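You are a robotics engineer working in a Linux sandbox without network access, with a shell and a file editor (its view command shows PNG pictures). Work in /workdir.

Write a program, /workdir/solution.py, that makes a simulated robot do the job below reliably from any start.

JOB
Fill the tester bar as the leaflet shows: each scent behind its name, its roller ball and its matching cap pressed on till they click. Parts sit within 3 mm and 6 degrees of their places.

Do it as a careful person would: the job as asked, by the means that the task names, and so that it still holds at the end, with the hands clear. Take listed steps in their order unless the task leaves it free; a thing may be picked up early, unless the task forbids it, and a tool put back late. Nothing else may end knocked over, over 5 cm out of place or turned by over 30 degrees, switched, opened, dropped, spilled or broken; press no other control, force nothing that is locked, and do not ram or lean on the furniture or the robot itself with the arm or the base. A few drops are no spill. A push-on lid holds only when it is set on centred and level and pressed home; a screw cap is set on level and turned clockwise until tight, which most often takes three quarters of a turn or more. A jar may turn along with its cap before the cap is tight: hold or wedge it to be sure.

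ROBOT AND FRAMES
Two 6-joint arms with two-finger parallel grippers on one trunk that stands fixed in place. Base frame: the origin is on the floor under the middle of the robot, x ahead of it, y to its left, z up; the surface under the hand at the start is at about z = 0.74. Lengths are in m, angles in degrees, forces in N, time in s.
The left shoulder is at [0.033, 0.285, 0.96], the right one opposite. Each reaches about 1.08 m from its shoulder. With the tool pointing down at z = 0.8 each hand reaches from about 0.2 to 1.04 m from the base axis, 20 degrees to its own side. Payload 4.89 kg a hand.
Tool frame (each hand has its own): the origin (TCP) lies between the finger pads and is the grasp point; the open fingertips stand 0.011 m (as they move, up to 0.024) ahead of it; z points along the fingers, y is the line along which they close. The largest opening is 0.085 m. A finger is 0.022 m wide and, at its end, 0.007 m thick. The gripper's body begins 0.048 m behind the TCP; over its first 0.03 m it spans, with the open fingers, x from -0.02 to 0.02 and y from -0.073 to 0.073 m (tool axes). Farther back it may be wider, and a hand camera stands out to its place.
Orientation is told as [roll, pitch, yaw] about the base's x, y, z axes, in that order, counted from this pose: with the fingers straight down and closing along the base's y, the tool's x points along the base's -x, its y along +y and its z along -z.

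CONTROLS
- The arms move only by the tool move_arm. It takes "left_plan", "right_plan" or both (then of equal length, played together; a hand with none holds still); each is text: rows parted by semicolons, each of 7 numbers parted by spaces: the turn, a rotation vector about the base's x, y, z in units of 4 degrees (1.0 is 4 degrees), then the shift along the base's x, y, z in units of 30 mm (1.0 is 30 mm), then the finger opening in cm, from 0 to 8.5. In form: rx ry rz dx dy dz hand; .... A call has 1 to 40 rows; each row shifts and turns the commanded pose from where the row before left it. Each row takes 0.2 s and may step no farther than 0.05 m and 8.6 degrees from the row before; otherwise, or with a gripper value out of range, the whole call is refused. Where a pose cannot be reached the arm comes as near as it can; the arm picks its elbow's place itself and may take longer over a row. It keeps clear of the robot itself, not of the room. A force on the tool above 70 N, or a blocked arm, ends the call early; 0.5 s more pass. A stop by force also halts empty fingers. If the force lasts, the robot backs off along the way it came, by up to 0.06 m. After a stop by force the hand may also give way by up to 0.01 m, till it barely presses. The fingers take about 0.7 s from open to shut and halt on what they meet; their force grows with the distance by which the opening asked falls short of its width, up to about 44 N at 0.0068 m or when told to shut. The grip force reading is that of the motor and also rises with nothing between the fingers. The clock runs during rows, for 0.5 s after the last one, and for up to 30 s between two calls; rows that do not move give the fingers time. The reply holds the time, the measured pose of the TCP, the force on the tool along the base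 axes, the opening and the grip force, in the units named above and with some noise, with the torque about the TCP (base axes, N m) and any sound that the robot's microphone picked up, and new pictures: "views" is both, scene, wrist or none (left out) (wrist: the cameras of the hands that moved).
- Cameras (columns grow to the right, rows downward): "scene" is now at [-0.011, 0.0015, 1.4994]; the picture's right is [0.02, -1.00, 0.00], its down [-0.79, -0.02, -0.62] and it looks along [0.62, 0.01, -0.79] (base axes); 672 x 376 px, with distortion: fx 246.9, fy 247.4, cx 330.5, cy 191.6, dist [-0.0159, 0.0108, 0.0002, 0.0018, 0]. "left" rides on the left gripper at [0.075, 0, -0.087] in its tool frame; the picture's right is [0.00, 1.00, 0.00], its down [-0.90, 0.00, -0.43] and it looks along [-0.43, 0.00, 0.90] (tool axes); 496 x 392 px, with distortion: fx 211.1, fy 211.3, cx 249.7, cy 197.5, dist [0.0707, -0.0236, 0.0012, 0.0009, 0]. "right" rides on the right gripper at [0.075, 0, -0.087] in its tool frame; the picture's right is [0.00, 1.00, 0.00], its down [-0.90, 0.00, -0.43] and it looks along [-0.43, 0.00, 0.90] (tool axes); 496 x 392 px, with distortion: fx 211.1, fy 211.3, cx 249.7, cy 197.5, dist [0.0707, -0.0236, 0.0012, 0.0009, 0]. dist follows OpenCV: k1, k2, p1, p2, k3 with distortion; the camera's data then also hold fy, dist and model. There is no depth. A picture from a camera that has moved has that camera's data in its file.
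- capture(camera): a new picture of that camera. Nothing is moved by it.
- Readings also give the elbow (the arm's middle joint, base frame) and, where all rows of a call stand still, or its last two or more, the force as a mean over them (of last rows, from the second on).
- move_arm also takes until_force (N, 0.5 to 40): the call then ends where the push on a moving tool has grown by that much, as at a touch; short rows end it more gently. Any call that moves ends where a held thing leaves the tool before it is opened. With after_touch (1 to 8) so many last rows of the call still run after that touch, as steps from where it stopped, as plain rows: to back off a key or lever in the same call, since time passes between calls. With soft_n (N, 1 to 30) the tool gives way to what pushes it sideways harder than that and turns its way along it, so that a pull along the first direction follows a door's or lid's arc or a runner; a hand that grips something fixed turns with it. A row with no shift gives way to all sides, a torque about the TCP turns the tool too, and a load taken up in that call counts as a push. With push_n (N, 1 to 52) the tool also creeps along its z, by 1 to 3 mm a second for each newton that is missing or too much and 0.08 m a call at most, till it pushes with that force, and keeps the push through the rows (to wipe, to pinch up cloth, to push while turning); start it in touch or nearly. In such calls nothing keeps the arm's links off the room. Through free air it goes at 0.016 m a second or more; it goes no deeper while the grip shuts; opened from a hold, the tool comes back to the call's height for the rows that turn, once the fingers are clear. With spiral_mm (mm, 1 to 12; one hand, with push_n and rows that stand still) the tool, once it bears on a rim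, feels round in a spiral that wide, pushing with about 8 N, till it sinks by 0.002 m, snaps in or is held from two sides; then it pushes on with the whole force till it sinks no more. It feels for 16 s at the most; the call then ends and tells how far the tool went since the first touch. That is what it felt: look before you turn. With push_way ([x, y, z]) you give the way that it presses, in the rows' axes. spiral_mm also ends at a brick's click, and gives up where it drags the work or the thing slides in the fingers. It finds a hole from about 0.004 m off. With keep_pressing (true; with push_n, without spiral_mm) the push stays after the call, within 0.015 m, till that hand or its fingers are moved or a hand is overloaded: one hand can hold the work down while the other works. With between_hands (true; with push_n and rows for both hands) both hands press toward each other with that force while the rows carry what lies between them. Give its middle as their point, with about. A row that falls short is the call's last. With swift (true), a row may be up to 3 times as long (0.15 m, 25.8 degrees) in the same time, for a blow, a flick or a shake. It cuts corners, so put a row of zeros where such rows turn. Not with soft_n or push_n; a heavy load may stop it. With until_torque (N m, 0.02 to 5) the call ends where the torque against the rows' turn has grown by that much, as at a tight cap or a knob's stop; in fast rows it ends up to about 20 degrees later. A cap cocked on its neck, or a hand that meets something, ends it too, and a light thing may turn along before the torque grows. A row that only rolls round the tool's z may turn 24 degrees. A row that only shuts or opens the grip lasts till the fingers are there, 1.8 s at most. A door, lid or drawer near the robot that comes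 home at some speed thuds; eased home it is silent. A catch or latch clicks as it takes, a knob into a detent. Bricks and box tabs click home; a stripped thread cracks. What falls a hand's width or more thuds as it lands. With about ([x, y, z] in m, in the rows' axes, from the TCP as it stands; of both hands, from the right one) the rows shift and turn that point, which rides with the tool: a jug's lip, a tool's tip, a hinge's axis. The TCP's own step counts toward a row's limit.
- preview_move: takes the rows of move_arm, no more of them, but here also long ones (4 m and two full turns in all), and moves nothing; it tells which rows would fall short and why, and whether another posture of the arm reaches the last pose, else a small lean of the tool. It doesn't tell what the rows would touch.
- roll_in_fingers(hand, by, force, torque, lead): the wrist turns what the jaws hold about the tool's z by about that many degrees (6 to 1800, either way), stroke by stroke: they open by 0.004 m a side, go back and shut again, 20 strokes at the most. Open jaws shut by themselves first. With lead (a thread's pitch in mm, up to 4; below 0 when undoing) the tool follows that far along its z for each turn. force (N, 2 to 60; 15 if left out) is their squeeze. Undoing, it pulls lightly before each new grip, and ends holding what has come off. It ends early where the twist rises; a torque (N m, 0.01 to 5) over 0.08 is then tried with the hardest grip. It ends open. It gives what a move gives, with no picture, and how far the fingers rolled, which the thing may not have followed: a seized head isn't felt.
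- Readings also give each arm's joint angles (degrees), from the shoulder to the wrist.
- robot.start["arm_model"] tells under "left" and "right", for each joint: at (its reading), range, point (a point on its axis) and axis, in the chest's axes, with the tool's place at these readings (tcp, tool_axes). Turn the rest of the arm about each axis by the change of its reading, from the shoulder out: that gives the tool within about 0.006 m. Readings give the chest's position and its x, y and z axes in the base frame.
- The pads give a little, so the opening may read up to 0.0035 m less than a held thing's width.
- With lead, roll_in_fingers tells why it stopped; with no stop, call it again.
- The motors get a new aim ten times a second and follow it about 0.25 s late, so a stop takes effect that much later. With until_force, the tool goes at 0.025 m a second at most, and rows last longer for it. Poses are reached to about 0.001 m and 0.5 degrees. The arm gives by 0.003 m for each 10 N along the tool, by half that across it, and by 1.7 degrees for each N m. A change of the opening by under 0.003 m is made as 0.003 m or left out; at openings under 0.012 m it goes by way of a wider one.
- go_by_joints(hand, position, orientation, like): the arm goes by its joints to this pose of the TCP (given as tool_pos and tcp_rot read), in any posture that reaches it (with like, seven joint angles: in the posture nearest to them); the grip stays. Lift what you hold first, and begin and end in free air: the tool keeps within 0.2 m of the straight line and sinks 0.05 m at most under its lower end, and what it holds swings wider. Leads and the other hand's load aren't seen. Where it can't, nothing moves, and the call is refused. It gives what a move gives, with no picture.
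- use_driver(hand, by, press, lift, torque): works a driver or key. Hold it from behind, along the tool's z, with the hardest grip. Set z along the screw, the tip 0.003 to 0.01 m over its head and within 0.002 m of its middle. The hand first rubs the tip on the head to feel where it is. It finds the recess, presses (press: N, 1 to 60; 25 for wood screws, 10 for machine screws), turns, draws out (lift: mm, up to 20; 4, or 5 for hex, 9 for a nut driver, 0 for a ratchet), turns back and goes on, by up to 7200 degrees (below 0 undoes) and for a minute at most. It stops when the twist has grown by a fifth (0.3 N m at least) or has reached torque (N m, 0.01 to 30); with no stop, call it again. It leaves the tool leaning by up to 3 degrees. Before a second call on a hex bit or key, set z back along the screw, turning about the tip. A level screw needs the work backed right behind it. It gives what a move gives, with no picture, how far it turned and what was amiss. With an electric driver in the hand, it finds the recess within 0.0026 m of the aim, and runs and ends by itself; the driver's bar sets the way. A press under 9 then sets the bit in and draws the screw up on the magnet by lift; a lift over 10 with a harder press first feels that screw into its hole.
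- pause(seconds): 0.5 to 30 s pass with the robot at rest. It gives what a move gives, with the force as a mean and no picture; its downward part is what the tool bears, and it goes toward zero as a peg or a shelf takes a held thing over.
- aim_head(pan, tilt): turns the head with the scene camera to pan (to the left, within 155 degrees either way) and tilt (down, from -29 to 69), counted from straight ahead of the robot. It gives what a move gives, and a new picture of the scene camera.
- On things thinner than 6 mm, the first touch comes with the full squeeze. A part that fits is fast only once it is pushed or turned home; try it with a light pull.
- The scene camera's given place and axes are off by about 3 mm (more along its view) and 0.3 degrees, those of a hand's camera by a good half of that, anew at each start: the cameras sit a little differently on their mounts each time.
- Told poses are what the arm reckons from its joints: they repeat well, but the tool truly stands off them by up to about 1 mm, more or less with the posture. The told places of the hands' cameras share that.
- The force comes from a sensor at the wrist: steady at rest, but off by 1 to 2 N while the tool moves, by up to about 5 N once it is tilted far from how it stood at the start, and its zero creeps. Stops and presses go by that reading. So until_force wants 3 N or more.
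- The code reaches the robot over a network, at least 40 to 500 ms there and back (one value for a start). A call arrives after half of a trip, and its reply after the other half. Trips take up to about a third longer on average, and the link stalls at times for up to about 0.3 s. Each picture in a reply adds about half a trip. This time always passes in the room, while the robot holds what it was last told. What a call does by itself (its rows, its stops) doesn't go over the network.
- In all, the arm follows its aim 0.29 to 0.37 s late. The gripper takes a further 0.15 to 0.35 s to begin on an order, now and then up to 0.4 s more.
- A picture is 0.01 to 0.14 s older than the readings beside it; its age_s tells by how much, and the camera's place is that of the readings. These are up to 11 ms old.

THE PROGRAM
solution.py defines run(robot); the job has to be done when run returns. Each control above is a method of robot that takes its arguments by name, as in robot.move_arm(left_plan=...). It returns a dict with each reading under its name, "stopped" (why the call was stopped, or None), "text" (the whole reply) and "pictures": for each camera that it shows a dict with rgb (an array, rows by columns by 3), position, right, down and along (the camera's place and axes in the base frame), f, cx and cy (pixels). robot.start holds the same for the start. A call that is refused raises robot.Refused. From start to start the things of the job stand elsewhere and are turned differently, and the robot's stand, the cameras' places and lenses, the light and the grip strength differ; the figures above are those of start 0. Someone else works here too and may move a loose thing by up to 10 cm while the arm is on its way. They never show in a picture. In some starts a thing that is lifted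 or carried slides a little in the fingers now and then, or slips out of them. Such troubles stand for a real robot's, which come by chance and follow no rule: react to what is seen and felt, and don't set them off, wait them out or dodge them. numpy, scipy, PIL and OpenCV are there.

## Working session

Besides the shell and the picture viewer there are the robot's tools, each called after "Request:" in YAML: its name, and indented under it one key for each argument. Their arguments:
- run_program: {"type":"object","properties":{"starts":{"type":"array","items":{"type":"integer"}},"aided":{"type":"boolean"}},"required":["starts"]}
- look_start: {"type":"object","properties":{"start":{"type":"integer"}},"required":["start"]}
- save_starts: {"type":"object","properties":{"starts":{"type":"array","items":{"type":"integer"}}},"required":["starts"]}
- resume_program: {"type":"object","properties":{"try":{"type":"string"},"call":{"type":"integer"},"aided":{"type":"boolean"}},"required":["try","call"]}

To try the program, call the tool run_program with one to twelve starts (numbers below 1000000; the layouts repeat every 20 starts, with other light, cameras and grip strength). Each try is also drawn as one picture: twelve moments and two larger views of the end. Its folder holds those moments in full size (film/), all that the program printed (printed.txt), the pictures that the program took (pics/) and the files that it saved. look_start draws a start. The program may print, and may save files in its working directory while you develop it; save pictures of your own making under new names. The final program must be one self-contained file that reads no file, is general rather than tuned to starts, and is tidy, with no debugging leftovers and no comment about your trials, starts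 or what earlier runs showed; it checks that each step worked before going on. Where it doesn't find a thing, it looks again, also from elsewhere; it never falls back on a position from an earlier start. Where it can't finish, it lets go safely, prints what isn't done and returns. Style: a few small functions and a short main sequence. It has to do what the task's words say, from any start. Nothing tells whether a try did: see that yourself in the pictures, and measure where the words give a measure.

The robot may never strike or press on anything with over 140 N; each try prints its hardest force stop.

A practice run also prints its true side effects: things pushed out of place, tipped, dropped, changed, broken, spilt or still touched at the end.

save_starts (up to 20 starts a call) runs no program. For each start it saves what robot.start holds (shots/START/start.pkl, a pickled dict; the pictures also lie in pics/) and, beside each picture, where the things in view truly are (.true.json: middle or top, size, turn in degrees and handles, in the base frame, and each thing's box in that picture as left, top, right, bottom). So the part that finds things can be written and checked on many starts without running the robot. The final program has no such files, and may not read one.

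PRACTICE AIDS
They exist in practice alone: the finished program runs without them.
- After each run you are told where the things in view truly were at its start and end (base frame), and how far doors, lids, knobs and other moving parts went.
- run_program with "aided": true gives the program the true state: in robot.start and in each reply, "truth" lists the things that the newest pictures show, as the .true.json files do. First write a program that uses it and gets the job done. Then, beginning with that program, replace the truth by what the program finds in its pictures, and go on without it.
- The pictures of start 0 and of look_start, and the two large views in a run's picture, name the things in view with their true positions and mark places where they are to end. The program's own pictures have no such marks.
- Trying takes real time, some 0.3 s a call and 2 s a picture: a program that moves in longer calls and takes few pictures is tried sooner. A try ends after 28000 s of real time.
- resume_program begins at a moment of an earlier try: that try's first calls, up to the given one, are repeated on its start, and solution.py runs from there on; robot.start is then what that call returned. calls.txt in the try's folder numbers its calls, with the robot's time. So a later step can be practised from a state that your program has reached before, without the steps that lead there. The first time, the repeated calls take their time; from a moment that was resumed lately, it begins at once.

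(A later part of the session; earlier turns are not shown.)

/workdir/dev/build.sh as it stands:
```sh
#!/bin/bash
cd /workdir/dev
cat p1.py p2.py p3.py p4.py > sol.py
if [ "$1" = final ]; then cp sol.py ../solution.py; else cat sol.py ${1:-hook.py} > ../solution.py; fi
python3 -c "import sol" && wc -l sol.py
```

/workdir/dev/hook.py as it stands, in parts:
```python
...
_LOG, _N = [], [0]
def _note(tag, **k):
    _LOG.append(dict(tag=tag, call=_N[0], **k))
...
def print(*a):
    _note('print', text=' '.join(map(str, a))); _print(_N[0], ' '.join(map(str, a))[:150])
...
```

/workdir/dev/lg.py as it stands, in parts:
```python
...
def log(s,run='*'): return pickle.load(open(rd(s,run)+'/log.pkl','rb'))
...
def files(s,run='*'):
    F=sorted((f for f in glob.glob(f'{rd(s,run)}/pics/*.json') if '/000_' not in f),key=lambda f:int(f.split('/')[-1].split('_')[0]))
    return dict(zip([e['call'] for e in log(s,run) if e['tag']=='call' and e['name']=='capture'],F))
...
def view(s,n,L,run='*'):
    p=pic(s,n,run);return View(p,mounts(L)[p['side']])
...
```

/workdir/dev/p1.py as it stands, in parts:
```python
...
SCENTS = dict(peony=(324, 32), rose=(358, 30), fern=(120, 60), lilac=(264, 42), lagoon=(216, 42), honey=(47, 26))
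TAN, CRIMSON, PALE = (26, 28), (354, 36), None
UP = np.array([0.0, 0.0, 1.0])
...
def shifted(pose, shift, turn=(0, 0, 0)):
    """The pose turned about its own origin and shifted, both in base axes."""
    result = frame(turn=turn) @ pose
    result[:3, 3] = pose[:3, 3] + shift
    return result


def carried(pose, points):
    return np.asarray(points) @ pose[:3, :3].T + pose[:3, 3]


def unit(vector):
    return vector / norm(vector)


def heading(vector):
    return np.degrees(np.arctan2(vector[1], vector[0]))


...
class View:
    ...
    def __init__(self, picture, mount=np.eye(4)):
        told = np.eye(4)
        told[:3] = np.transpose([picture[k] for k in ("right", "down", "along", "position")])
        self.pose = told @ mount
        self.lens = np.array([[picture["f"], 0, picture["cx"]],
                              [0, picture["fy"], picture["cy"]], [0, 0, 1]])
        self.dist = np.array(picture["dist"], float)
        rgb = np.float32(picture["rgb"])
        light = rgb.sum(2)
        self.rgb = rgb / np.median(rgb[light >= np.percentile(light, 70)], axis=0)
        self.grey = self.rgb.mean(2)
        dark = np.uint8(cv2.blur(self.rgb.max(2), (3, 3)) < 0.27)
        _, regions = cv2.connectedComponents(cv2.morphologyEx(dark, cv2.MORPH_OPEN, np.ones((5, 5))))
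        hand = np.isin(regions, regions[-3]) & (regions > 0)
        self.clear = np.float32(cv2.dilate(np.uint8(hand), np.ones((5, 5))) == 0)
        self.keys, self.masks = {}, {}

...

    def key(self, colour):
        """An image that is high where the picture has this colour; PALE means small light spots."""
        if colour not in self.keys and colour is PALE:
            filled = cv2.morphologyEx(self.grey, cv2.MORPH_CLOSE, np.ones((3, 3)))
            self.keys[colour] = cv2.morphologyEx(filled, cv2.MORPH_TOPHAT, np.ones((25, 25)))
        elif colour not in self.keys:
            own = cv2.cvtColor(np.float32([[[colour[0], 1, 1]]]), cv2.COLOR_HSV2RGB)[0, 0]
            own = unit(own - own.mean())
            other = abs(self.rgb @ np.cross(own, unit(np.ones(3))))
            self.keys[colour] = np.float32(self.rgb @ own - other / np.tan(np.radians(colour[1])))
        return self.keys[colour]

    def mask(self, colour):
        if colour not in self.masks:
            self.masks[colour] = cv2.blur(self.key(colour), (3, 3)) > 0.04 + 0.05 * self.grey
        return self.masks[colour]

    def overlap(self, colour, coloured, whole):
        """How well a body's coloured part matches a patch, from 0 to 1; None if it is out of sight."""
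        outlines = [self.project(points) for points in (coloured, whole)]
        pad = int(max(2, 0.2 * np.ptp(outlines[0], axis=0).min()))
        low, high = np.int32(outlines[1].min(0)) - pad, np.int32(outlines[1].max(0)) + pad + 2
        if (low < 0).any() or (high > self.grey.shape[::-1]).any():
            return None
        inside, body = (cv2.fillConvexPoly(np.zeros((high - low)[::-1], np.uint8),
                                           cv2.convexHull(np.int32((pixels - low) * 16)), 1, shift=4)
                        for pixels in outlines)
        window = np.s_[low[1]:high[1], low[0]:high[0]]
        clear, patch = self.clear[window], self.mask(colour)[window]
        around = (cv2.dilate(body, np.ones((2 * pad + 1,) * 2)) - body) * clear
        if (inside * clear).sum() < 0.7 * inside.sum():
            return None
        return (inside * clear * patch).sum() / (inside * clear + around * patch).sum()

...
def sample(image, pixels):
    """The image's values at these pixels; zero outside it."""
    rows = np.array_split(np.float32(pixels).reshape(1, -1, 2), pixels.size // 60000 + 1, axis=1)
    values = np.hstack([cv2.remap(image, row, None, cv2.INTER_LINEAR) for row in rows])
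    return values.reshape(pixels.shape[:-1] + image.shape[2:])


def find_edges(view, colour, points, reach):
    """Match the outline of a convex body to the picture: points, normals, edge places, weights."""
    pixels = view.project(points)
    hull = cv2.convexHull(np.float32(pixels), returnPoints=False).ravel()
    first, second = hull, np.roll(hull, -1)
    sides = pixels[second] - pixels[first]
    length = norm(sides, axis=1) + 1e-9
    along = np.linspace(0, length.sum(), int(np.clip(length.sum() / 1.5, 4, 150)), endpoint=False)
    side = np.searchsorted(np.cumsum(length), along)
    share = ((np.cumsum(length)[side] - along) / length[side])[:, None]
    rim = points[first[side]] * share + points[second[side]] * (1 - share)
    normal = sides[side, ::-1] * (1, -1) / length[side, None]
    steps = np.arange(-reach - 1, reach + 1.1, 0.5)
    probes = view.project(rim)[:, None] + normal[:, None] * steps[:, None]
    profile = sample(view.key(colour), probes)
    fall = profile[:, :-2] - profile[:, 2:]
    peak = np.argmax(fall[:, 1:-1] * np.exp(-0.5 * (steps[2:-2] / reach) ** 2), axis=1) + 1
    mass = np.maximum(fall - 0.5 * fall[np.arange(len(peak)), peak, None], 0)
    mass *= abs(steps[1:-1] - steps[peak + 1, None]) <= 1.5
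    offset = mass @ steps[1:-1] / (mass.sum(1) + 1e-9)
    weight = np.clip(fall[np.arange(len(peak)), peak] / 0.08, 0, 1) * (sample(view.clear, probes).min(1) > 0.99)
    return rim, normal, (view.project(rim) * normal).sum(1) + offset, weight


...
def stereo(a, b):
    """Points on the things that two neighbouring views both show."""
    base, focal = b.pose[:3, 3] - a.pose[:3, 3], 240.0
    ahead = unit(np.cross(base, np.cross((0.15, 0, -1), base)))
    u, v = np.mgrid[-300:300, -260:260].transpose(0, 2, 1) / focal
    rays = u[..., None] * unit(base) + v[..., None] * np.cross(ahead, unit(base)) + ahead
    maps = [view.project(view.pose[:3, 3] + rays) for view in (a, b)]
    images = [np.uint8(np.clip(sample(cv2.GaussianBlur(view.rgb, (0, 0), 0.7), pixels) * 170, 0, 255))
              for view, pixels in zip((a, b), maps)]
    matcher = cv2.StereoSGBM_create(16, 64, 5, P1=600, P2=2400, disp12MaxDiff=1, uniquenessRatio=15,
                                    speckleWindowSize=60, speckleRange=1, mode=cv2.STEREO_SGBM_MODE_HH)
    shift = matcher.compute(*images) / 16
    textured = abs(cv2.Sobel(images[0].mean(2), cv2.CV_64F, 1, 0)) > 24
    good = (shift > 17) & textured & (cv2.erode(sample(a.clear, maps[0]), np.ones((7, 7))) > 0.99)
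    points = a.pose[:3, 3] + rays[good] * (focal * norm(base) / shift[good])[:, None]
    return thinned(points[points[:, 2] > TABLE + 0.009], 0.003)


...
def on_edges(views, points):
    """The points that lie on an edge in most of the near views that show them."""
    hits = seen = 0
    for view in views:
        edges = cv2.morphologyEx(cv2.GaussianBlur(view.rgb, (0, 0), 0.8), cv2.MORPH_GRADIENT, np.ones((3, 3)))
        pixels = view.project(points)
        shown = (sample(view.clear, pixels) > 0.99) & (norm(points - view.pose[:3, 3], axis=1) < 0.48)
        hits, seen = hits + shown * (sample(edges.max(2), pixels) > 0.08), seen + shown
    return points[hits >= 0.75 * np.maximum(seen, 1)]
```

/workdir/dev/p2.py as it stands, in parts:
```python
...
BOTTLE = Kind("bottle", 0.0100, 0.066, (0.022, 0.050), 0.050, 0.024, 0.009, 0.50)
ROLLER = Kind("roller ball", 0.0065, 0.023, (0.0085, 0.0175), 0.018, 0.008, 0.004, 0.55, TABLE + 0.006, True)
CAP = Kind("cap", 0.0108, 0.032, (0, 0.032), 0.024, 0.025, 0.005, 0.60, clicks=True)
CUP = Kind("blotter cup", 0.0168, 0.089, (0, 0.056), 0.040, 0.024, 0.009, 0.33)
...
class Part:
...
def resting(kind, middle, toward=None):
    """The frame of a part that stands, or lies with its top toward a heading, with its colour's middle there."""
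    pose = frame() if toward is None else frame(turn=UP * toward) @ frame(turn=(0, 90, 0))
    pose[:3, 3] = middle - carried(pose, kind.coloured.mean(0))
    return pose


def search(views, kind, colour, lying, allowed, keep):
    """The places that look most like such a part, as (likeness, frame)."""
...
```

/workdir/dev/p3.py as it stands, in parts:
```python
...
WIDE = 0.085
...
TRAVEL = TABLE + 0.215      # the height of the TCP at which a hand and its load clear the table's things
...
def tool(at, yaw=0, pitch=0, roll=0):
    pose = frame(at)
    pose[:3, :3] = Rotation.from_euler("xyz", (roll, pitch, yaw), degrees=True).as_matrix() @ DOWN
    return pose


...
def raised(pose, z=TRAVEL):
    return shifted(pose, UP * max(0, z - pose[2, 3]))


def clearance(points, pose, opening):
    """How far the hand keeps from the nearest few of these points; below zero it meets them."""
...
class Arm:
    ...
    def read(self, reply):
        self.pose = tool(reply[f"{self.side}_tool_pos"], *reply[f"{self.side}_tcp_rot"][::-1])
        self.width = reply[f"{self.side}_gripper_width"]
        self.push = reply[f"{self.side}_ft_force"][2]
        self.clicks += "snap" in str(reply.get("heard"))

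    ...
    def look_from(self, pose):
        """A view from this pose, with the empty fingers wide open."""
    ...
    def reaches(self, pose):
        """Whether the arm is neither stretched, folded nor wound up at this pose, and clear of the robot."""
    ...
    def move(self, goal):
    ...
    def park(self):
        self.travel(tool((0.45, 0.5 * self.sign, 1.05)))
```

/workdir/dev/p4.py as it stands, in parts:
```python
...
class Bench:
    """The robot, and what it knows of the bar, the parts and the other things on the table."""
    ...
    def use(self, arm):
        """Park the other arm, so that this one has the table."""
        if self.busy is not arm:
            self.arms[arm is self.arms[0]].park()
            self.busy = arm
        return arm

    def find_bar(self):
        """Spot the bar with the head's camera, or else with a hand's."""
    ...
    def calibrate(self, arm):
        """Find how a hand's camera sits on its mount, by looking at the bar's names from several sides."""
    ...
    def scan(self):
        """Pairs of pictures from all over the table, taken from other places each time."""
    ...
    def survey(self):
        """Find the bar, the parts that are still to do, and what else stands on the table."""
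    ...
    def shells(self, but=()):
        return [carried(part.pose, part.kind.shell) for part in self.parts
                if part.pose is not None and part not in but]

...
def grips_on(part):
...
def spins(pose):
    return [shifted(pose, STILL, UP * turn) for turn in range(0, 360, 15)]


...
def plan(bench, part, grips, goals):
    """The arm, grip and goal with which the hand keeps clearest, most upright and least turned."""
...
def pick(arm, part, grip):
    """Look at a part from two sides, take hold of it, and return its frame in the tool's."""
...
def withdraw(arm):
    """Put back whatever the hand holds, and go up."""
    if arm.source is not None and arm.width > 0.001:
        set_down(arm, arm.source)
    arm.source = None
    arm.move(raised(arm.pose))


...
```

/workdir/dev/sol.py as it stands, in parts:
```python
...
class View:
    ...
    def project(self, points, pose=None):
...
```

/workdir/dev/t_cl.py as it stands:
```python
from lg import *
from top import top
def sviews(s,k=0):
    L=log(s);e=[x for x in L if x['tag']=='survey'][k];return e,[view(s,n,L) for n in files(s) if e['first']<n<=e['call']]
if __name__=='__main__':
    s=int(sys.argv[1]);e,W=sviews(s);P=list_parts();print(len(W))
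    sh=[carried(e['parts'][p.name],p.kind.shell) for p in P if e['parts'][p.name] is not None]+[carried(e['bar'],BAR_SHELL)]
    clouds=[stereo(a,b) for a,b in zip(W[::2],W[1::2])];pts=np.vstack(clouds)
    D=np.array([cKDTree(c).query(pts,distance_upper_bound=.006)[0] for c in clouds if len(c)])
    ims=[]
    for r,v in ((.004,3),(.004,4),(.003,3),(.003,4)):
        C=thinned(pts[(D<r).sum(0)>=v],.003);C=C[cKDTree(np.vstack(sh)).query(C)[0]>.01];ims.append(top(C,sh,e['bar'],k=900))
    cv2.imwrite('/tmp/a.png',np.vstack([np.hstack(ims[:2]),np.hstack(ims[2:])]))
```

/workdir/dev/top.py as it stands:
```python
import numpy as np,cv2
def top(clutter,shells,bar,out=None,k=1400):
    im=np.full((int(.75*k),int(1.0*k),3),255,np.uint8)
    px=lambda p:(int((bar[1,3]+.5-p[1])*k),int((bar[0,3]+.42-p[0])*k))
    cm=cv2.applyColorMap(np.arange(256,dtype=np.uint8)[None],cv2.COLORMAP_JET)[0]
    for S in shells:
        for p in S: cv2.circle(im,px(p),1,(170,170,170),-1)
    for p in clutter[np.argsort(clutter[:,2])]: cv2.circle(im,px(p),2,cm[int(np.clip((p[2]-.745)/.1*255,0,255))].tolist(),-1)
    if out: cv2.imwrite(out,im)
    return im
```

View /tmp/a.png

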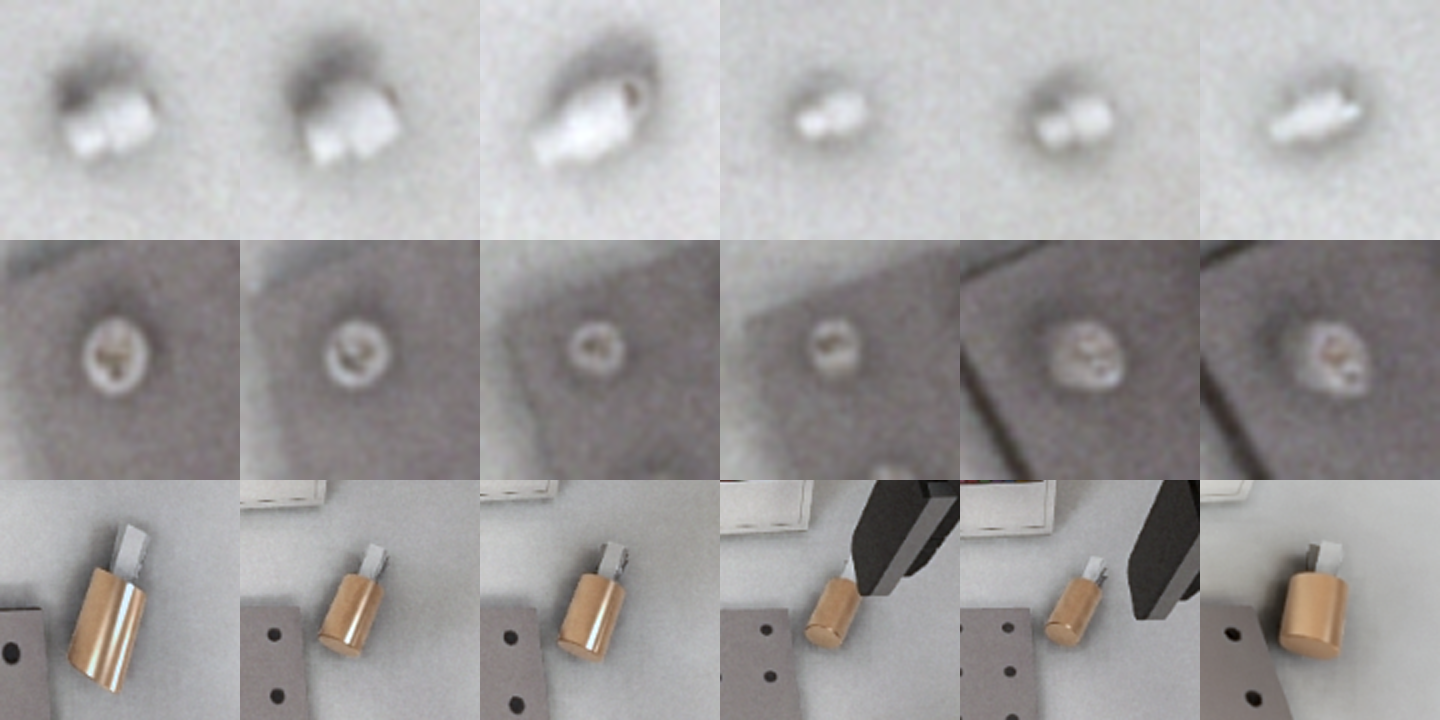

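```bash
cd /workdir/dev; cat > t_mem.py <<'E'
from t_cl import *
import resource,time
print('base',resource.getrusage(0).ru_maxrss//1024)
e,W=sviews(48,0)
class R: pass
r=R();r.start=log(48)[0]['d'];b=Bench(r);b.bar=e['bar'];b.scan=lambda:W
t=time.time();b.survey();print(time.time()-t,'peak MB',resource.getrusage(0).ru_maxrss//1024)
E
python3 t_mem.py; python3 - <<'E'
s=open('p1.py').read()
a=s.index('    def key(self');b=s.index('    def overlap')
s=s[:a]+'''    def key(self, colour):
        """An image that is high where the picture has this colour; PALE means small light spots."""
        if colour not in self.keys and colour is PALE:
            filled = cv2.morphologyEx(self.rgb.mean(2), cv2.MORPH_CLOSE, np.ones((3, 3)))
            self.keys = {colour: cv2.morphologyEx(filled, cv2.MORPH_TOPHAT, np.ones((25, 25)))}
        elif colour not in self.keys:
            own = cv2.cvtColor(np.float32([[[colour[0], 1, 1]]]), cv2.COLOR_HSV2RGB)[0, 0]
            own = unit(own - own.mean())
            other = np.cross(own, unit(np.ones(3))) / np.tan(np.radians(colour[1]))
            self.keys = {colour: self.rgb @ own - abs(self.rgb @ np.float32(other))}
        return self.keys[colour]

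    def mask(self, colour):
        if colour not in self.masks:
            self.masks[colour] = cv2.blur(self.key(colour), (3, 3)) > 0.04 + 0.05 * self.rgb.mean(2)
        return self.masks[colour]

'''+s[b:]
s=s.replace("        self.grey = self.rgb.mean(2)\n","").replace("self.grey.shape[::-1]","self.clear.shape[::-1]")
s=s.replace("self.clear = np.float32(cv2.dilate(","self.clear = np.uint8(cv2.dilate(")
s=s.replace("(sample(view.clear, probes).min(1) > 0.99)","sample(view.clear, probes).min(1)").replace("np.ones((7, 7))) > 0.99)","np.ones((7, 7))) > 0)").replace("(sample(view.clear, pixels) > 0.99)","(sample(view.clear, pixels) > 0)")
s=s.replace("(inside * clear + around * patch).sum()","(inside * clear + around * patch).sum()")
open('p1.py','w').write(s)
E
./build.sh; python3 t_mem.py
cat > e8.py <<'E'

def _things(d):
    t=d.get('truth') or []; return t['things'] if isinstance(t,dict) else t
def _exp(robot):
    b=Bench(robot);b.find_bar()
    for arm in b.arms: b.calibrate(arm)
    b.survey()
    rng=np.random.default_rng(int(robot.start['left_tool_pos'][0]*1e4))
    todo=[p for k,n in ((BOTTLE,4),(ROLLER,4),(CUP,1),(CAP,2)) for p in rng.permutation([p for p in b.parts if p.kind is k and p.pose is not None and not p.lying])[:n]]
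    for p in todo:
        try:
            arm,grip,_=plan(b,p,grips_on(p),spins(p.pose)[:1]);pick(b.use(arm),p,grip)
            h=rng.choice([.05,.10,.15]);arm.move(shifted(arm.pose,UP*h));arm.grip(grip.opening+.01)
            d=robot.pause(seconds=3);arm.move(raised(arm.pose));_note('drop',part=p.name,h=h,at=p.middle,heard=d.get('heard'));p.pose=None
        except Setback as s: print(p.name,s);withdraw(b.busy)
    n=len(_LOG);first=_N[0];views=b.scan();T={}
    for e in _LOG[n:]:
        if e.get('name')=='capture':
            for t in _things(e['d']): T[t['name'],tuple(np.round(t['centre'],2))]=t
    _note('scan',first=first,T=list(T.values()))
    for t in T.values():
        kind=BOTTLE if 'bottle' in t['name'] else ROLLER if 'roller' in t['name'] else CUP if 'cup' in t['name'] else None
        if kind is None or t['tilt']<45: continue
        colour=SCENTS[t['name'].split()[0]] if kind is BOTTLE else PALE if kind is ROLLER else TAN
        F=search(views,kind,colour,True,lambda s:norm((s-t['centre'])[:2])<(.03 if kind is CUP else .012),1)
        p=Part(t['name'],kind,colour,None,pose=F[0][1] if F else resting(kind,np.array(t['centre']),0))
        mid=carried(p.pose,kind.coloured.mean(0));ax=p.pose[:3,2];first=_N[0]
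        yaw=min([heading(ax),heading(-ax)],key=abs)
        poses=[tool(mid*(1,1,0)+UP*TRAVEL,yaw),tool(mid+UP*.075,yaw)]+[tool(mid-.075*w+UP*.13,heading(w)) for w in (ax,-ax)]
        arm=max(b.arms,key=lambda a:(sum(map(a.reaches,poses)),a is b.busy));got=[]
        for i,P in enumerate(poses):
            if arm.reaches(P) and clearance(np.vstack([b.clutter]+b.shells()),P,WIDE)>.005:
                try: b.use(arm).look_from(P);got.append((i,_N[0]))
                except Setback as s: print(s);withdraw(arm)
        _note('near',t=t,pose=p.pose,score=F[0][0] if F else 0,got=got)
    b.busy.park()
_run=_exp
E
cat hook.py e8.py > /tmp/h.py; ./build.sh /tmp/h.py
```

```text
base 90
20.190057277679443 peak MB 560
926 sol.py
base 90
19.844658136367798 peak MB 357
926 sol.py
```

Request:
run_program:
  starts: [60,61,62,63,66,67]
  aided: true

```text
start 60: the program ran to its end; ended at 497 s after 379 calls; force stops 0; side effects: none; picture: runs/012_start60/film.png
truly, at the start (base frame, m): tester bar middle [0.55, -0.015, 0.757], turned -90.0 degrees; peony tester bottle middle [0.428, -0.066, 0.773], turned 170.0 degrees; rose tester bottle middle [0.695, 0.025, 0.773], turned -100.0 degrees; fern tester bottle middle [0.626, 0.289, 0.773], turned 59.0 degrees; lilac tester bottle middle [0.343, 0.166, 0.773], turned 29.0 degrees; lagoon tester bottle middle [0.804, 0.212, 0.773], turned 34.0 degrees; honey tester bottle middle [0.424, -0.017, 0.773], turned -121.0 degrees; blotter cup middle [0.725, -0.273, 0.784], turned -141.0 degrees; header card middle [0.717, 0.172, 0.809], turned -86.0 degrees; roller ball middle [0.629, -0.251, 0.757], turned -67.0 degrees; tester cap middle [0.712, -0.037, 0.751], turned -18.0 degrees; roller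 ball middle [0.648, -0.295, 0.757], turned -67.0 degrees; tester cap middle [0.651, 0.025, 0.756], turned -87.0 degrees; roller ball middle [0.587, -0.268, 0.757], turned -67.0 degrees; tester cap middle [0.646, 0.14, 0.751], turned -129.0 degrees; roller ball middle [0.606, -0.313, 0.757], turned -67.0 degrees
truly, at the end (base frame, m): tester bar middle [0.55, -0.015, 0.757], turned -90.0 degrees; peony tester bottle middle [0.462, -0.031, 0.75], turned 150.0 degrees; rose tester bottle middle [0.756, -0.014, 0.75], turned -164.0 degrees; fern tester bottle middle [0.626, 0.289, 0.773], turned 59.0 degrees; lilac tester bottle middle [0.343, 0.166, 0.773], turned 29.0 degrees; lagoon tester bottle middle [0.805, 0.213, 0.773], turned 42.0 degrees; honey tester bottle middle [0.38, 0.004, 0.75], turned -113.0 degrees; blotter cup middle [0.725, -0.272, 0.785], turned -153.0 degrees; header card middle [0.717, 0.172, 0.809], turned -86.0 degrees; roller ball middle [0.627, -0.248, 0.757], turned -67.0 degrees; tester cap middle [0.672, -0.103, 0.751], turned -139.0 degrees; tester cap middle [0.674, 0.144, 0.751], turned -9.0 degrees; roller ball middle [0.605, -0.271, 0.761], turned -100.0 degrees; tester cap middle [0.644, 0.142, 0.751], turned 141.0 degrees; roller ball middle [0.622, -0.311, 0.761], turned -100.0 degrees; tester cap middle [0.715, -0.125, 0.751], turned 29.0 degrees

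start 61: the program ran to its end; ended at 580 s after 381 calls; force stops 0; side effects: none; picture: runs/012_start61/film.png
truly, at the start (base frame, m): tester bar middle [0.548, -0.071, 0.757], turned -91.0 degrees; peony tester bottle middle [0.729, -0.068, 0.773], turned -91.0 degrees; rose tester bottle middle [0.771, -0.003, 0.773], turned 103.0 degrees; fern tester bottle middle [0.439, -0.032, 0.773], turned -78.0 degrees; lilac tester bottle middle [0.54, 0.193, 0.777], turned -77.0 degrees; lagoon tester bottle middle [0.428, -0.134, 0.773], turned -157.0 degrees; honey tester bottle middle [0.424, 0.094, 0.773], turned 44.0 degrees; blotter cup middle [0.356, -0.135, 0.784], turned 119.0 degrees; header card middle [0.751, 0.143, 0.809], turned -104.0 degrees; roller ball middle [0.636, -0.279, 0.757], turned -64.0 degrees; tester cap middle [0.633, -0.156, 0.751], turned -126.0 degrees; roller ball middle [0.656, -0.323, 0.757], turned -64.0 degrees; tester cap middle [0.654, -0.048, 0.756], turned -61.0 degrees; roller ball middle [0.594, -0.299, 0.757], turned -64.0 degrees; tester cap middle [0.655, 0.098, 0.756], turned -97.0 degrees; roller ball middle [0.615, -0.342, 0.757], turned -64.0 degrees
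truly, at the end (base frame, m): tester bar middle [0.548, -0.071, 0.757], turned -91.0 degrees; peony tester bottle middle [0.746, -0.12, 0.75], turned -161.0 degrees; rose tester bottle middle [0.784, 0.037, 0.75], turned 161.0 degrees; fern tester bottle middle [0.439, -0.032, 0.773], turned -78.0 degrees; lilac tester bottle middle [0.54, 0.193, 0.777], turned -88.0 degrees; lagoon tester bottle middle [0.48, -0.17, 0.75], turned -164.0 degrees; honey tester bottle middle [0.424, 0.094, 0.773], turned 44.0 degrees; blotter cup middle [0.33, -0.228, 0.757], turned 24.0 degrees; header card middle [0.751, 0.143, 0.809], turned -104.0 degrees; roller ball middle [0.636, -0.279, 0.757], turned -64.0 degrees; tester cap middle [0.633, -0.156, 0.751], turned -126.0 degrees; roller ball middle [0.616, -0.293, 0.761], turned -89.0 degrees; tester cap middle [0.654, -0.048, 0.756], turned -61.0 degrees; roller ball middle [0.594, -0.299, 0.757], turned -64.0 degrees; tester cap middle [0.655, 0.09, 0.751], turned -3.0 degrees; roller ball middle [0.603, -0.338, 0.761], turned -109.0 degrees
176 fern roller ball the fingers met something

start 62: the program ran to its end; ended at 435 s after 328 calls; force stops 0; side effects: none; picture: runs/012_start62/film.png
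truly, at the start (base frame, m): tester bar middle [0.582, -0.17, 0.757], turned -91.0 degrees; peony tester bottle middle [0.709, -0.048, 0.773], turned 0.0 degrees; rose tester bottle middle [0.469, -0.133, 0.773], turned 133.0 degrees; fern tester bottle middle [0.713, 0.088, 0.773], turned 180.0 degrees; lilac tester bottle middle [0.39, -0.025, 0.773], turned -13.0 degrees; lagoon tester bottle middle [0.505, 0.057, 0.773], turned 178.0 degrees; honey tester bottle middle [0.494, 0.148, 0.773], turned 166.0 degrees; blotter cup middle [0.753, -0.218, 0.784], turned -82.0 degrees; header card middle [0.768, 0.034, 0.809], turned -86.0 degrees; roller ball middle [0.626, -0.428, 0.757], turned -105.0 degrees; tester cap middle [0.671, -0.242, 0.756], turned -93.0 degrees; roller ball middle [0.614, -0.474, 0.757], turned -105.0 degrees; tester cap middle [0.708, -0.146, 0.756], turned -122.0 degrees; roller ball middle [0.582, -0.416, 0.757], turned -105.0 degrees; tester cap middle [0.708, -0.004, 0.751], turned -140.0 degrees; roller ball middle [0.57, -0.462, 0.757], turned -105.0 degrees
truly, at the end (base frame, m): tester bar middle [0.582, -0.17, 0.757], turned -91.0 degrees; peony tester bottle middle [0.709, -0.048, 0.773], turned 0.0 degrees; rose tester bottle middle [0.468, -0.135, 0.773], turned 132.0 degrees; fern tester bottle middle [0.712, 0.086, 0.773], turned 180.0 degrees; lilac tester bottle middle [0.425, -0.001, 0.75], turned -54.0 degrees; lagoon tester bottle middle [0.505, 0.057, 0.773], turned 178.0 degrees; honey tester bottle middle [0.522, 0.088, 0.75], turned -157.0 degrees; blotter cup middle [0.753, -0.218, 0.785], turned -75.0 degrees; header card middle [0.768, 0.034, 0.809], turned -86.0 degrees; roller ball middle [0.629,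 -0.43, 0.757], turned -115.0 degrees; tester cap middle [0.671, -0.242, 0.756], turned -93.0 degrees; roller ball middle [0.617, -0.476, 0.757], turned -104.0 degrees; tester cap middle [0.708, -0.146, 0.756], turned -122.0 degrees; roller ball middle [0.584, -0.418, 0.757], turned -103.0 degrees; tester cap middle [0.708, -0.004, 0.751], turned -140.0 degrees; roller ball middle [0.56, -0.461, 0.761], turned -105.0 degrees
184 peony roller ball it is not where it was
216 lagoon cap the fingers met something

start 63: the program ran to its end; ended at 560 s after 372 calls; force stops 0; side effects: tb cup on the floor; picture: runs/012_start63/film.png
truly, at the start (base frame, m): tester bar middle [0.596, -0.029, 0.757], turned -90.0 degrees; peony tester bottle middle [0.433, 0.138, 0.773], turned 27.0 degrees; rose tester bottle middle [0.445, 0.028, 0.773], turned -139.0 degrees; fern tester bottle middle [0.708, 0.156, 0.773], turned 44.0 degrees; lilac tester bottle middle [0.501, -0.064, 0.773], turned 125.0 degrees; lagoon tester bottle middle [0.797, 0.015, 0.773], turned -154.0 degrees; blotter cup middle [0.561, -0.403, 0.784], turned 54.0 degrees; header card middle [0.769, 0.201, 0.809], turned -93.0 degrees; roller ball middle [0.66, -0.24, 0.757], turned -83.0 degrees; tester cap middle [0.712, -0.099, 0.756], turned -76.0 degrees; roller ball middle [0.666, -0.288, 0.757], turned -83.0 degrees; tester cap middle [0.724, 0.017, 0.756], turned -113.0 degrees; roller ball middle [0.614, -0.246, 0.757], turned -83.0 degrees; tester cap middle [0.68, 0.102, 0.751], turned 176.0 degrees; roller ball middle [0.62, -0.294, 0.757], turned -83.0 degrees; tester cap middle [0.734, -0.166, 0.751], turned -13.0 degrees
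truly, at the end (base frame, m): tester bar middle [0.596, -0.029, 0.757], turned -90.0 degrees; peony tester bottle middle [0.433, 0.138, 0.773], turned 34.0 degrees; rose tester bottle middle [0.445, 0.028, 0.773], turned -139.0 degrees; fern tester bottle middle [0.669, 0.128, 0.75], turned 147.0 degrees; lilac tester bottle middle [0.472, -0.106, 0.75], turned 144.0 degrees; lagoon tester bottle middle [0.797, 0.015, 0.773], turned -154.0 degrees; honey tester bottle middle [0.905, 0.121, 0.75], turned 72.0 degrees; header card middle [0.769, 0.201, 0.809], turned -93.0 degrees; roller ball middle [0.675, -0.239, 0.761], turned -74.0 degrees; tester cap middle [0.712, -0.099, 0.756], turned -76.0 degrees; tester cap middle [0.757, -0.061, 0.751], turned -157.0 degrees; roller ball middle [0.615, -0.244, 0.759], turned -8.0 degrees; tester cap middle [0.673, 0.005, 0.751], turned -93.0 degrees; roller ball middle [0.659, -0.358, 0.747], turned 29.0 degrees; tester cap middle [0.734, -0.166, 0.751], turned -13.0 degrees; roller ball middle [0.569, -0.251, 0.757], turned -82.0 degrees
214 honey cap it is not where it was

start 66: the program ran to its end; ended at 539 s after 375 calls; force stops 0; side effects: none; picture: runs/012_start66/film.png
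truly, at the start (base frame, m): tester bar middle [0.603, -0.032, 0.757], turned -89.0 degrees; peony tester bottle middle [0.502, 0.173, 0.773], turned 122.0 degrees; rose tester bottle middle [0.45, -0.016, 0.773], turned -114.0 degrees; fern tester bottle middle [0.725, 0.267, 0.773], turned 60.0 degrees; lilac tester bottle middle [0.914, 0.118, 0.773], turned -109.0 degrees; lagoon tester bottle middle [0.654, 0.217, 0.777], turned -96.0 degrees; honey tester bottle middle [0.585, 0.167, 0.773], turned -139.0 degrees; blotter cup middle [0.411, -0.114, 0.784], turned 81.0 degrees; header card middle [0.781, 0.195, 0.809], turned -91.0 degrees; roller ball middle [0.639, -0.295, 0.757], turned -100.0 degrees; tester cap middle [0.74, -0.119, 0.756], turned -105.0 degrees; roller ball middle [0.63, -0.342, 0.757], turned -100.0 degrees; tester cap middle [0.708, 0.017, 0.751], turned -114.0 degrees; roller ball middle [0.594, -0.287, 0.757], turned -100.0 degrees; tester cap middle [0.709, 0.142, 0.751], turned -58.0 degrees; roller ball middle [0.585, -0.334, 0.757], turned -100.0 degrees
truly, at the end (base frame, m): tester bar middle [0.603, -0.032, 0.757], turned -89.0 degrees; peony tester bottle middle [0.491, 0.137, 0.75], turned 165.0 degrees; rose tester bottle middle [0.457, 0.022, 0.75], turned 168.0 degrees; fern tester bottle middle [0.725, 0.267, 0.773], turned 60.0 degrees; lilac tester bottle middle [0.914, 0.118, 0.773], turned -109.0 degrees; lagoon tester bottle middle [0.656, 0.2, 0.782], turned -92.0 degrees; honey tester bottle middle [0.58, 0.188, 0.764], turned -159.0 degrees; blotter cup middle [0.408, -0.056, 0.757], turned 3.0 degrees; header card middle [0.781, 0.195, 0.809], turned -91.0 degrees; roller ball middle [0.639, -0.295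, 0.757], turned -88.0 degrees; tester cap middle [0.657, -0.206, 0.751], turned -91.0 degrees; roller ball middle [0.63, -0.342, 0.757], turned -74.0 degrees; tester cap middle [0.708, 0.017, 0.751], turned -114.0 degrees; roller ball middle [0.56, -0.331, 0.761], turned 167.0 degrees; tester cap middle [0.709, 0.142, 0.751], turned -58.0 degrees; roller ball middle [0.585, -0.334, 0.757], turned -100.0 degrees

start 67: the program ran to its end; ended at 480 s after 342 calls; force stops 0; side effects: none; picture: runs/012_start67/film.png
truly, at the start (base frame, m): tester bar middle [0.6, -0.065, 0.757], turned -90.0 degrees; peony tester bottle middle [0.74, -0.038, 0.773], turned -117.0 degrees; rose tester bottle middle [0.475, -0.006, 0.773], turned 165.0 degrees; fern tester bottle middle [0.437, -0.087, 0.773], turned -159.0 degrees; lilac tester bottle middle [0.852, 0.132, 0.773], turned 18.0 degrees; lagoon tester bottle middle [0.736, 0.016, 0.773], turned -163.0 degrees; honey tester bottle middle [0.431, 0.21, 0.773], turned 6.0 degrees; blotter cup middle [0.776, -0.3, 0.784], turned 27.0 degrees; header card middle [0.761, 0.142, 0.809], turned -87.0 degrees; roller ball middle [0.675, -0.295, 0.757], turned -65.0 degrees; tester cap middle [0.754, -0.132, 0.751], turned -9.0 degrees; roller ball middle [0.695, -0.339, 0.757], turned -65.0 degrees; tester cap middle [0.7, -0.051, 0.756], turned -95.0 degrees; roller ball middle [0.633, -0.315, 0.757], turned -65.0 degrees; tester cap middle [0.679, 0.063, 0.756], turned -81.0 degrees; roller ball middle [0.653, -0.358, 0.757], turned -65.0 degrees
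truly, at the end (base frame, m): tester bar middle [0.6, -0.065, 0.757], turned -90.0 degrees; peony tester bottle middle [0.78, 0.028, 0.75], turned 139.0 degrees; rose tester bottle middle [0.475, -0.006, 0.773], turned 165.0 degrees; fern tester bottle middle [0.437, -0.087, 0.773], turned -159.0 degrees; lilac tester bottle middle [0.851, 0.132, 0.773], turned 19.0 degrees; lagoon tester bottle middle [0.736, 0.016, 0.773], turned -161.0 degrees; honey tester bottle middle [0.431, 0.209, 0.773], turned 16.0 degrees; blotter cup middle [1.029, -0.443, 0.757], turned 174.0 degrees; header card middle [0.761, 0.142, 0.809], turned -87.0 degrees; roller ball middle [0.725, -0.172, 0.747], turned -41.0 degrees; tester cap middle [0.754, -0.132, 0.751], turned -9.0 degrees; roller ball middle [0.695, -0.339, 0.757], turned -65.0 degrees; tester cap middle [0.698, -0.046, 0.756], turned -81.0 degrees; roller ball middle [0.641, -0.32, 0.761], turned -8.0 degrees; tester cap middle [0.699, 0.069, 0.751], turned 116.0 degrees; roller ball middle [0.653, -0.358, 0.757], turned -65.0 degrees
```

```bash
cd /workdir/dev; ./build.sh final; cat > t_drop.py <<'E'
from lg import *
S=(60,61,62,63,66,67)
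def scan(s): return [e for e in log(s) if e['tag']=='scan'][0]
def dviews(s):
    L=log(s);e=scan(s);return [view(s,n,L) for n in files(s) if e['first']<n<=e['call']]
if __name__=='__main__':
  for s in S:
    L=log(s);T=scan(s)['T'];print('==',s)
    for e in L:
        if e['tag']=='drop':
            c=[t for t in T if key(e['part']) in t['name']]
            if 'roller' in e['part'] or 'cap' in e['part']: print('  ',e['part'],e['h'],e['at'].round(3));continue
            t=min(c,key=lambda t:norm(t['centre']-e['at'])) if c else None
            print('  ',e['part'],e['h'],t and ('%.0f mm'%(norm((t['centre']-e['at'])[:2])*1000),t['centre'][2],t['tilt']))
    print('   rollers',[(t['centre'],t['tilt']) for t in T if 'roller' in t['name']])
E
python3 t_drop.py
```

```text
926 sol.py
== 60
   peony bottle 0.1 ('47 mm', 0.75, 90)
   honey bottle 0.15 ('50 mm', 0.75, 90)
   rose bottle 0.15 ('71 mm', 0.75, 90)
   lagoon bottle 0.1 ('1 mm', 0.773, 0)
   lilac roller ball 0.1 [ 0.648 -0.294  0.758]
   peony roller ball 0.05 [ 0.545 -0.287  0.758]
   rose roller ball 0.1 [ 0.586 -0.268  0.758]
   lagoon roller ball 0.1 [ 0.605 -0.312  0.758]
   blotter cup 0.05 ('1 mm', 0.785, 0)
   honey cap 0.05 [ 0.635 -0.055  0.756]
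   rose cap 0.1 [0.651 0.026 0.755]
   rollers [([0.627, -0.248, 0.757], 0), ([0.543, -0.284, 0.757], 2), ([0.605, -0.271, 0.761], 90), ([0.622, -0.311, 0.761], 90), ([0.648, -0.289, 0.76], 109)]
== 61
   lilac bottle 0.05 ('2 mm', 0.777, 0)
   rose bottle 0.15 ('44 mm', 0.75, 90)
   lagoon bottle 0.15 ('63 mm', 0.75, 90)
   peony bottle 0.15 ('53 mm', 0.75, 90)
   lagoon roller ball 0.15 [ 0.656 -0.322  0.758]
   peony roller ball 0.1 [ 0.553 -0.319  0.758]
   lilac roller ball 0.05 [ 0.614 -0.343  0.758]
   blotter cup 0.15 ('97 mm', 0.757, 90)
   fern cap 0.05 [0.655 0.098 0.756]
   lilac cap 0.05 [ 0.69  -0.222  0.757]
   rollers [([0.636, -0.279, 0.757], 0), ([0.526, -0.414, 0.747], 90), ([0.603, -0.338, 0.761], 90), ([0.616, -0.293, 0.761], 90), ([0.594, -0.299, 0.757], 0)]
== 62
   lilac bottle 0.05 ('44 mm', 0.75, 90)
   rose bottle 0.05 ('1 mm', 0.773, 0)
   honey bottle 0.15 ('65 mm', 0.75, 90)
   fern bottle 0.05 ('1 mm', 0.773, 0)
   fern roller ball 0.15 [ 0.569 -0.462  0.758]
   lagoon roller ball 0.15 [ 0.628 -0.429  0.758]
   rose roller ball 0.15 [ 0.538 -0.407  0.758]
   blotter cup 0.05 ('1 mm', 0.785, 0)
   lilac cap 0.1 [ 0.706 -0.32   0.756]
   rollers [([0.629, -0.43, 0.757], 2), ([0.584, -0.418, 0.757], 0), ([0.539, -0.407, 0.757], 0), ([0.617, -0.476, 0.757], 0), ([0.56, -0.461, 0.761], 90)]
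== 63
   lilac bottle 0.1 ('51 mm', 0.75, 90)
   peony bottle 0.15 ('1 mm', 0.773, 0)
   honey bottle 0.1 ('42 mm', 0.75, 90)
   fern bottle 0.1 ('48 mm', 0.75, 90)
   honey roller ball 0.05 [ 0.62  -0.294  0.757]
   lilac roller ball 0.1 [ 0.613 -0.245  0.758]
   fern roller ball 0.1 [ 0.659 -0.239  0.758]
   rose roller ball 0.05 [ 0.574 -0.299  0.757]
   blotter cup 0.1 ('485 mm', 0.017, 90)
   rose cap 0.15 [0.723 0.017 0.756]
   rollers [([0.659, -0.358, 0.747], 90), ([0.569, -0.251, 0.757], 0), ([0.667, -0.286, 0.757], 0), ([0.615, -0.244, 0.759], 88), ([0.675, -0.239, 0.761], 90)]
== 66
   peony bottle 0.15 ('38 mm', 0.75, 90)
   honey bottle 0.05 ('20 mm', 0.764, 62)
   lagoon bottle 0.15 ('18 mm', 0.782, 37)
   rose bottle 0.15 ('38 mm', 0.75, 90)
   rose roller ball 0.05 [ 0.594 -0.286  0.758]
   lagoon roller ball 0.1 [ 0.639 -0.295  0.758]
   fern roller ball 0.15 [ 0.54  -0.325  0.758]
   honey roller ball 0.1 [ 0.63  -0.342  0.758]
   blotter cup 0.1 ('58 mm', 0.757, 90)
   peony cap 0.15 [ 0.74  -0.119  0.756]
   lilac cap 0.15 [ 0.72  -0.163  0.756]
   rollers [([0.639, -0.295, 0.757], 2), ([0.63, -0.342, 0.757], 0), ([0.56, -0.331, 0.761], 90), ([0.585, -0.334, 0.757], 0)]
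== 67
   peony bottle 0.15 ('79 mm', 0.75, 90)
   honey bottle 0.05 ('1 mm', 0.773, 0)
   lilac bottle 0.1 ('1 mm', 0.773, 0)
   lagoon bottle 0.1 ('1 mm', 0.773, 0)
   rose roller ball 0.15 [ 0.592 -0.335  0.758]
   fern roller ball 0.1 [ 0.675 -0.296  0.758]
   peony roller ball 0.1 [ 0.634 -0.316  0.758]
   blotter cup 0.15 ('290 mm', 0.757, 90)
   lagoon cap 0.15 [ 0.7   -0.155  0.757]
   fern cap 0.15 [0.679 0.063 0.756]
   rollers [([0.725, -0.172, 0.747], 90), ([0.653, -0.358, 0.757], 0), ([0.591, -0.334, 0.757], 0), ([0.695, -0.339, 0.757], 0), ([0.641, -0.32, 0.761], 90)]
```

```bash
cd /workdir/dev; cat > t_near.py <<'E'
from t_drop import *
def nears(word):
    for s in S:
        L=log(s);seen=[]
        for e in L:
            if e['tag']=='near' and word in e['t']['name'] and e['got'] and all(norm(np.subtract(e['t']['centre'],c))>.01 for c in seen):
                seen.append(e['t']['centre']);yield s,L,e
def crop(v,P,r,k):
    x,y=v.project(np.array(P));im=cv2.getRectSubPix(np.uint8(np.clip(v.rgb*200,0,255)),(2*r,2*r),(x,y))
    return cv2.resize(im[::-1,::-1,::-1],None,fx=k,fy=k,interpolation=cv2.INTER_CUBIC)
if __name__=='__main__':
    word,r,k,n=sys.argv[1],int(sys.argv[2]),float(sys.argv[3]),int(sys.argv[4]);rows=[]
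    for s,L,e in nears(word):
        g=dict(e['got']);row=[crop(view(s,g[i],L),e['t']['centre'],r,k) if i in g else np.zeros((int(2*r*k),)*2+(3,),np.uint8) for i in range(4)]
        row=np.hstack(row);cv2.putText(row,f"{s} {e['score']:.2f} z{e['t']['centre'][2]}",(3,14),0,.5,(0,0,255),1);rows.append(row)
    rows=rows[:n]
    if len(rows)%2: rows.append(rows[0]*0)
    cv2.imwrite(sys.argv[5],np.vstack([np.hstack(rows[i:i+2]) for i in range(0,len(rows),2)]))
E
python3 t_near.py bottle 50 2 12 /tmp/a.png; python3 t_near.py roller 25 4 12 /tmp/b.png
```

```text
(no output)
```

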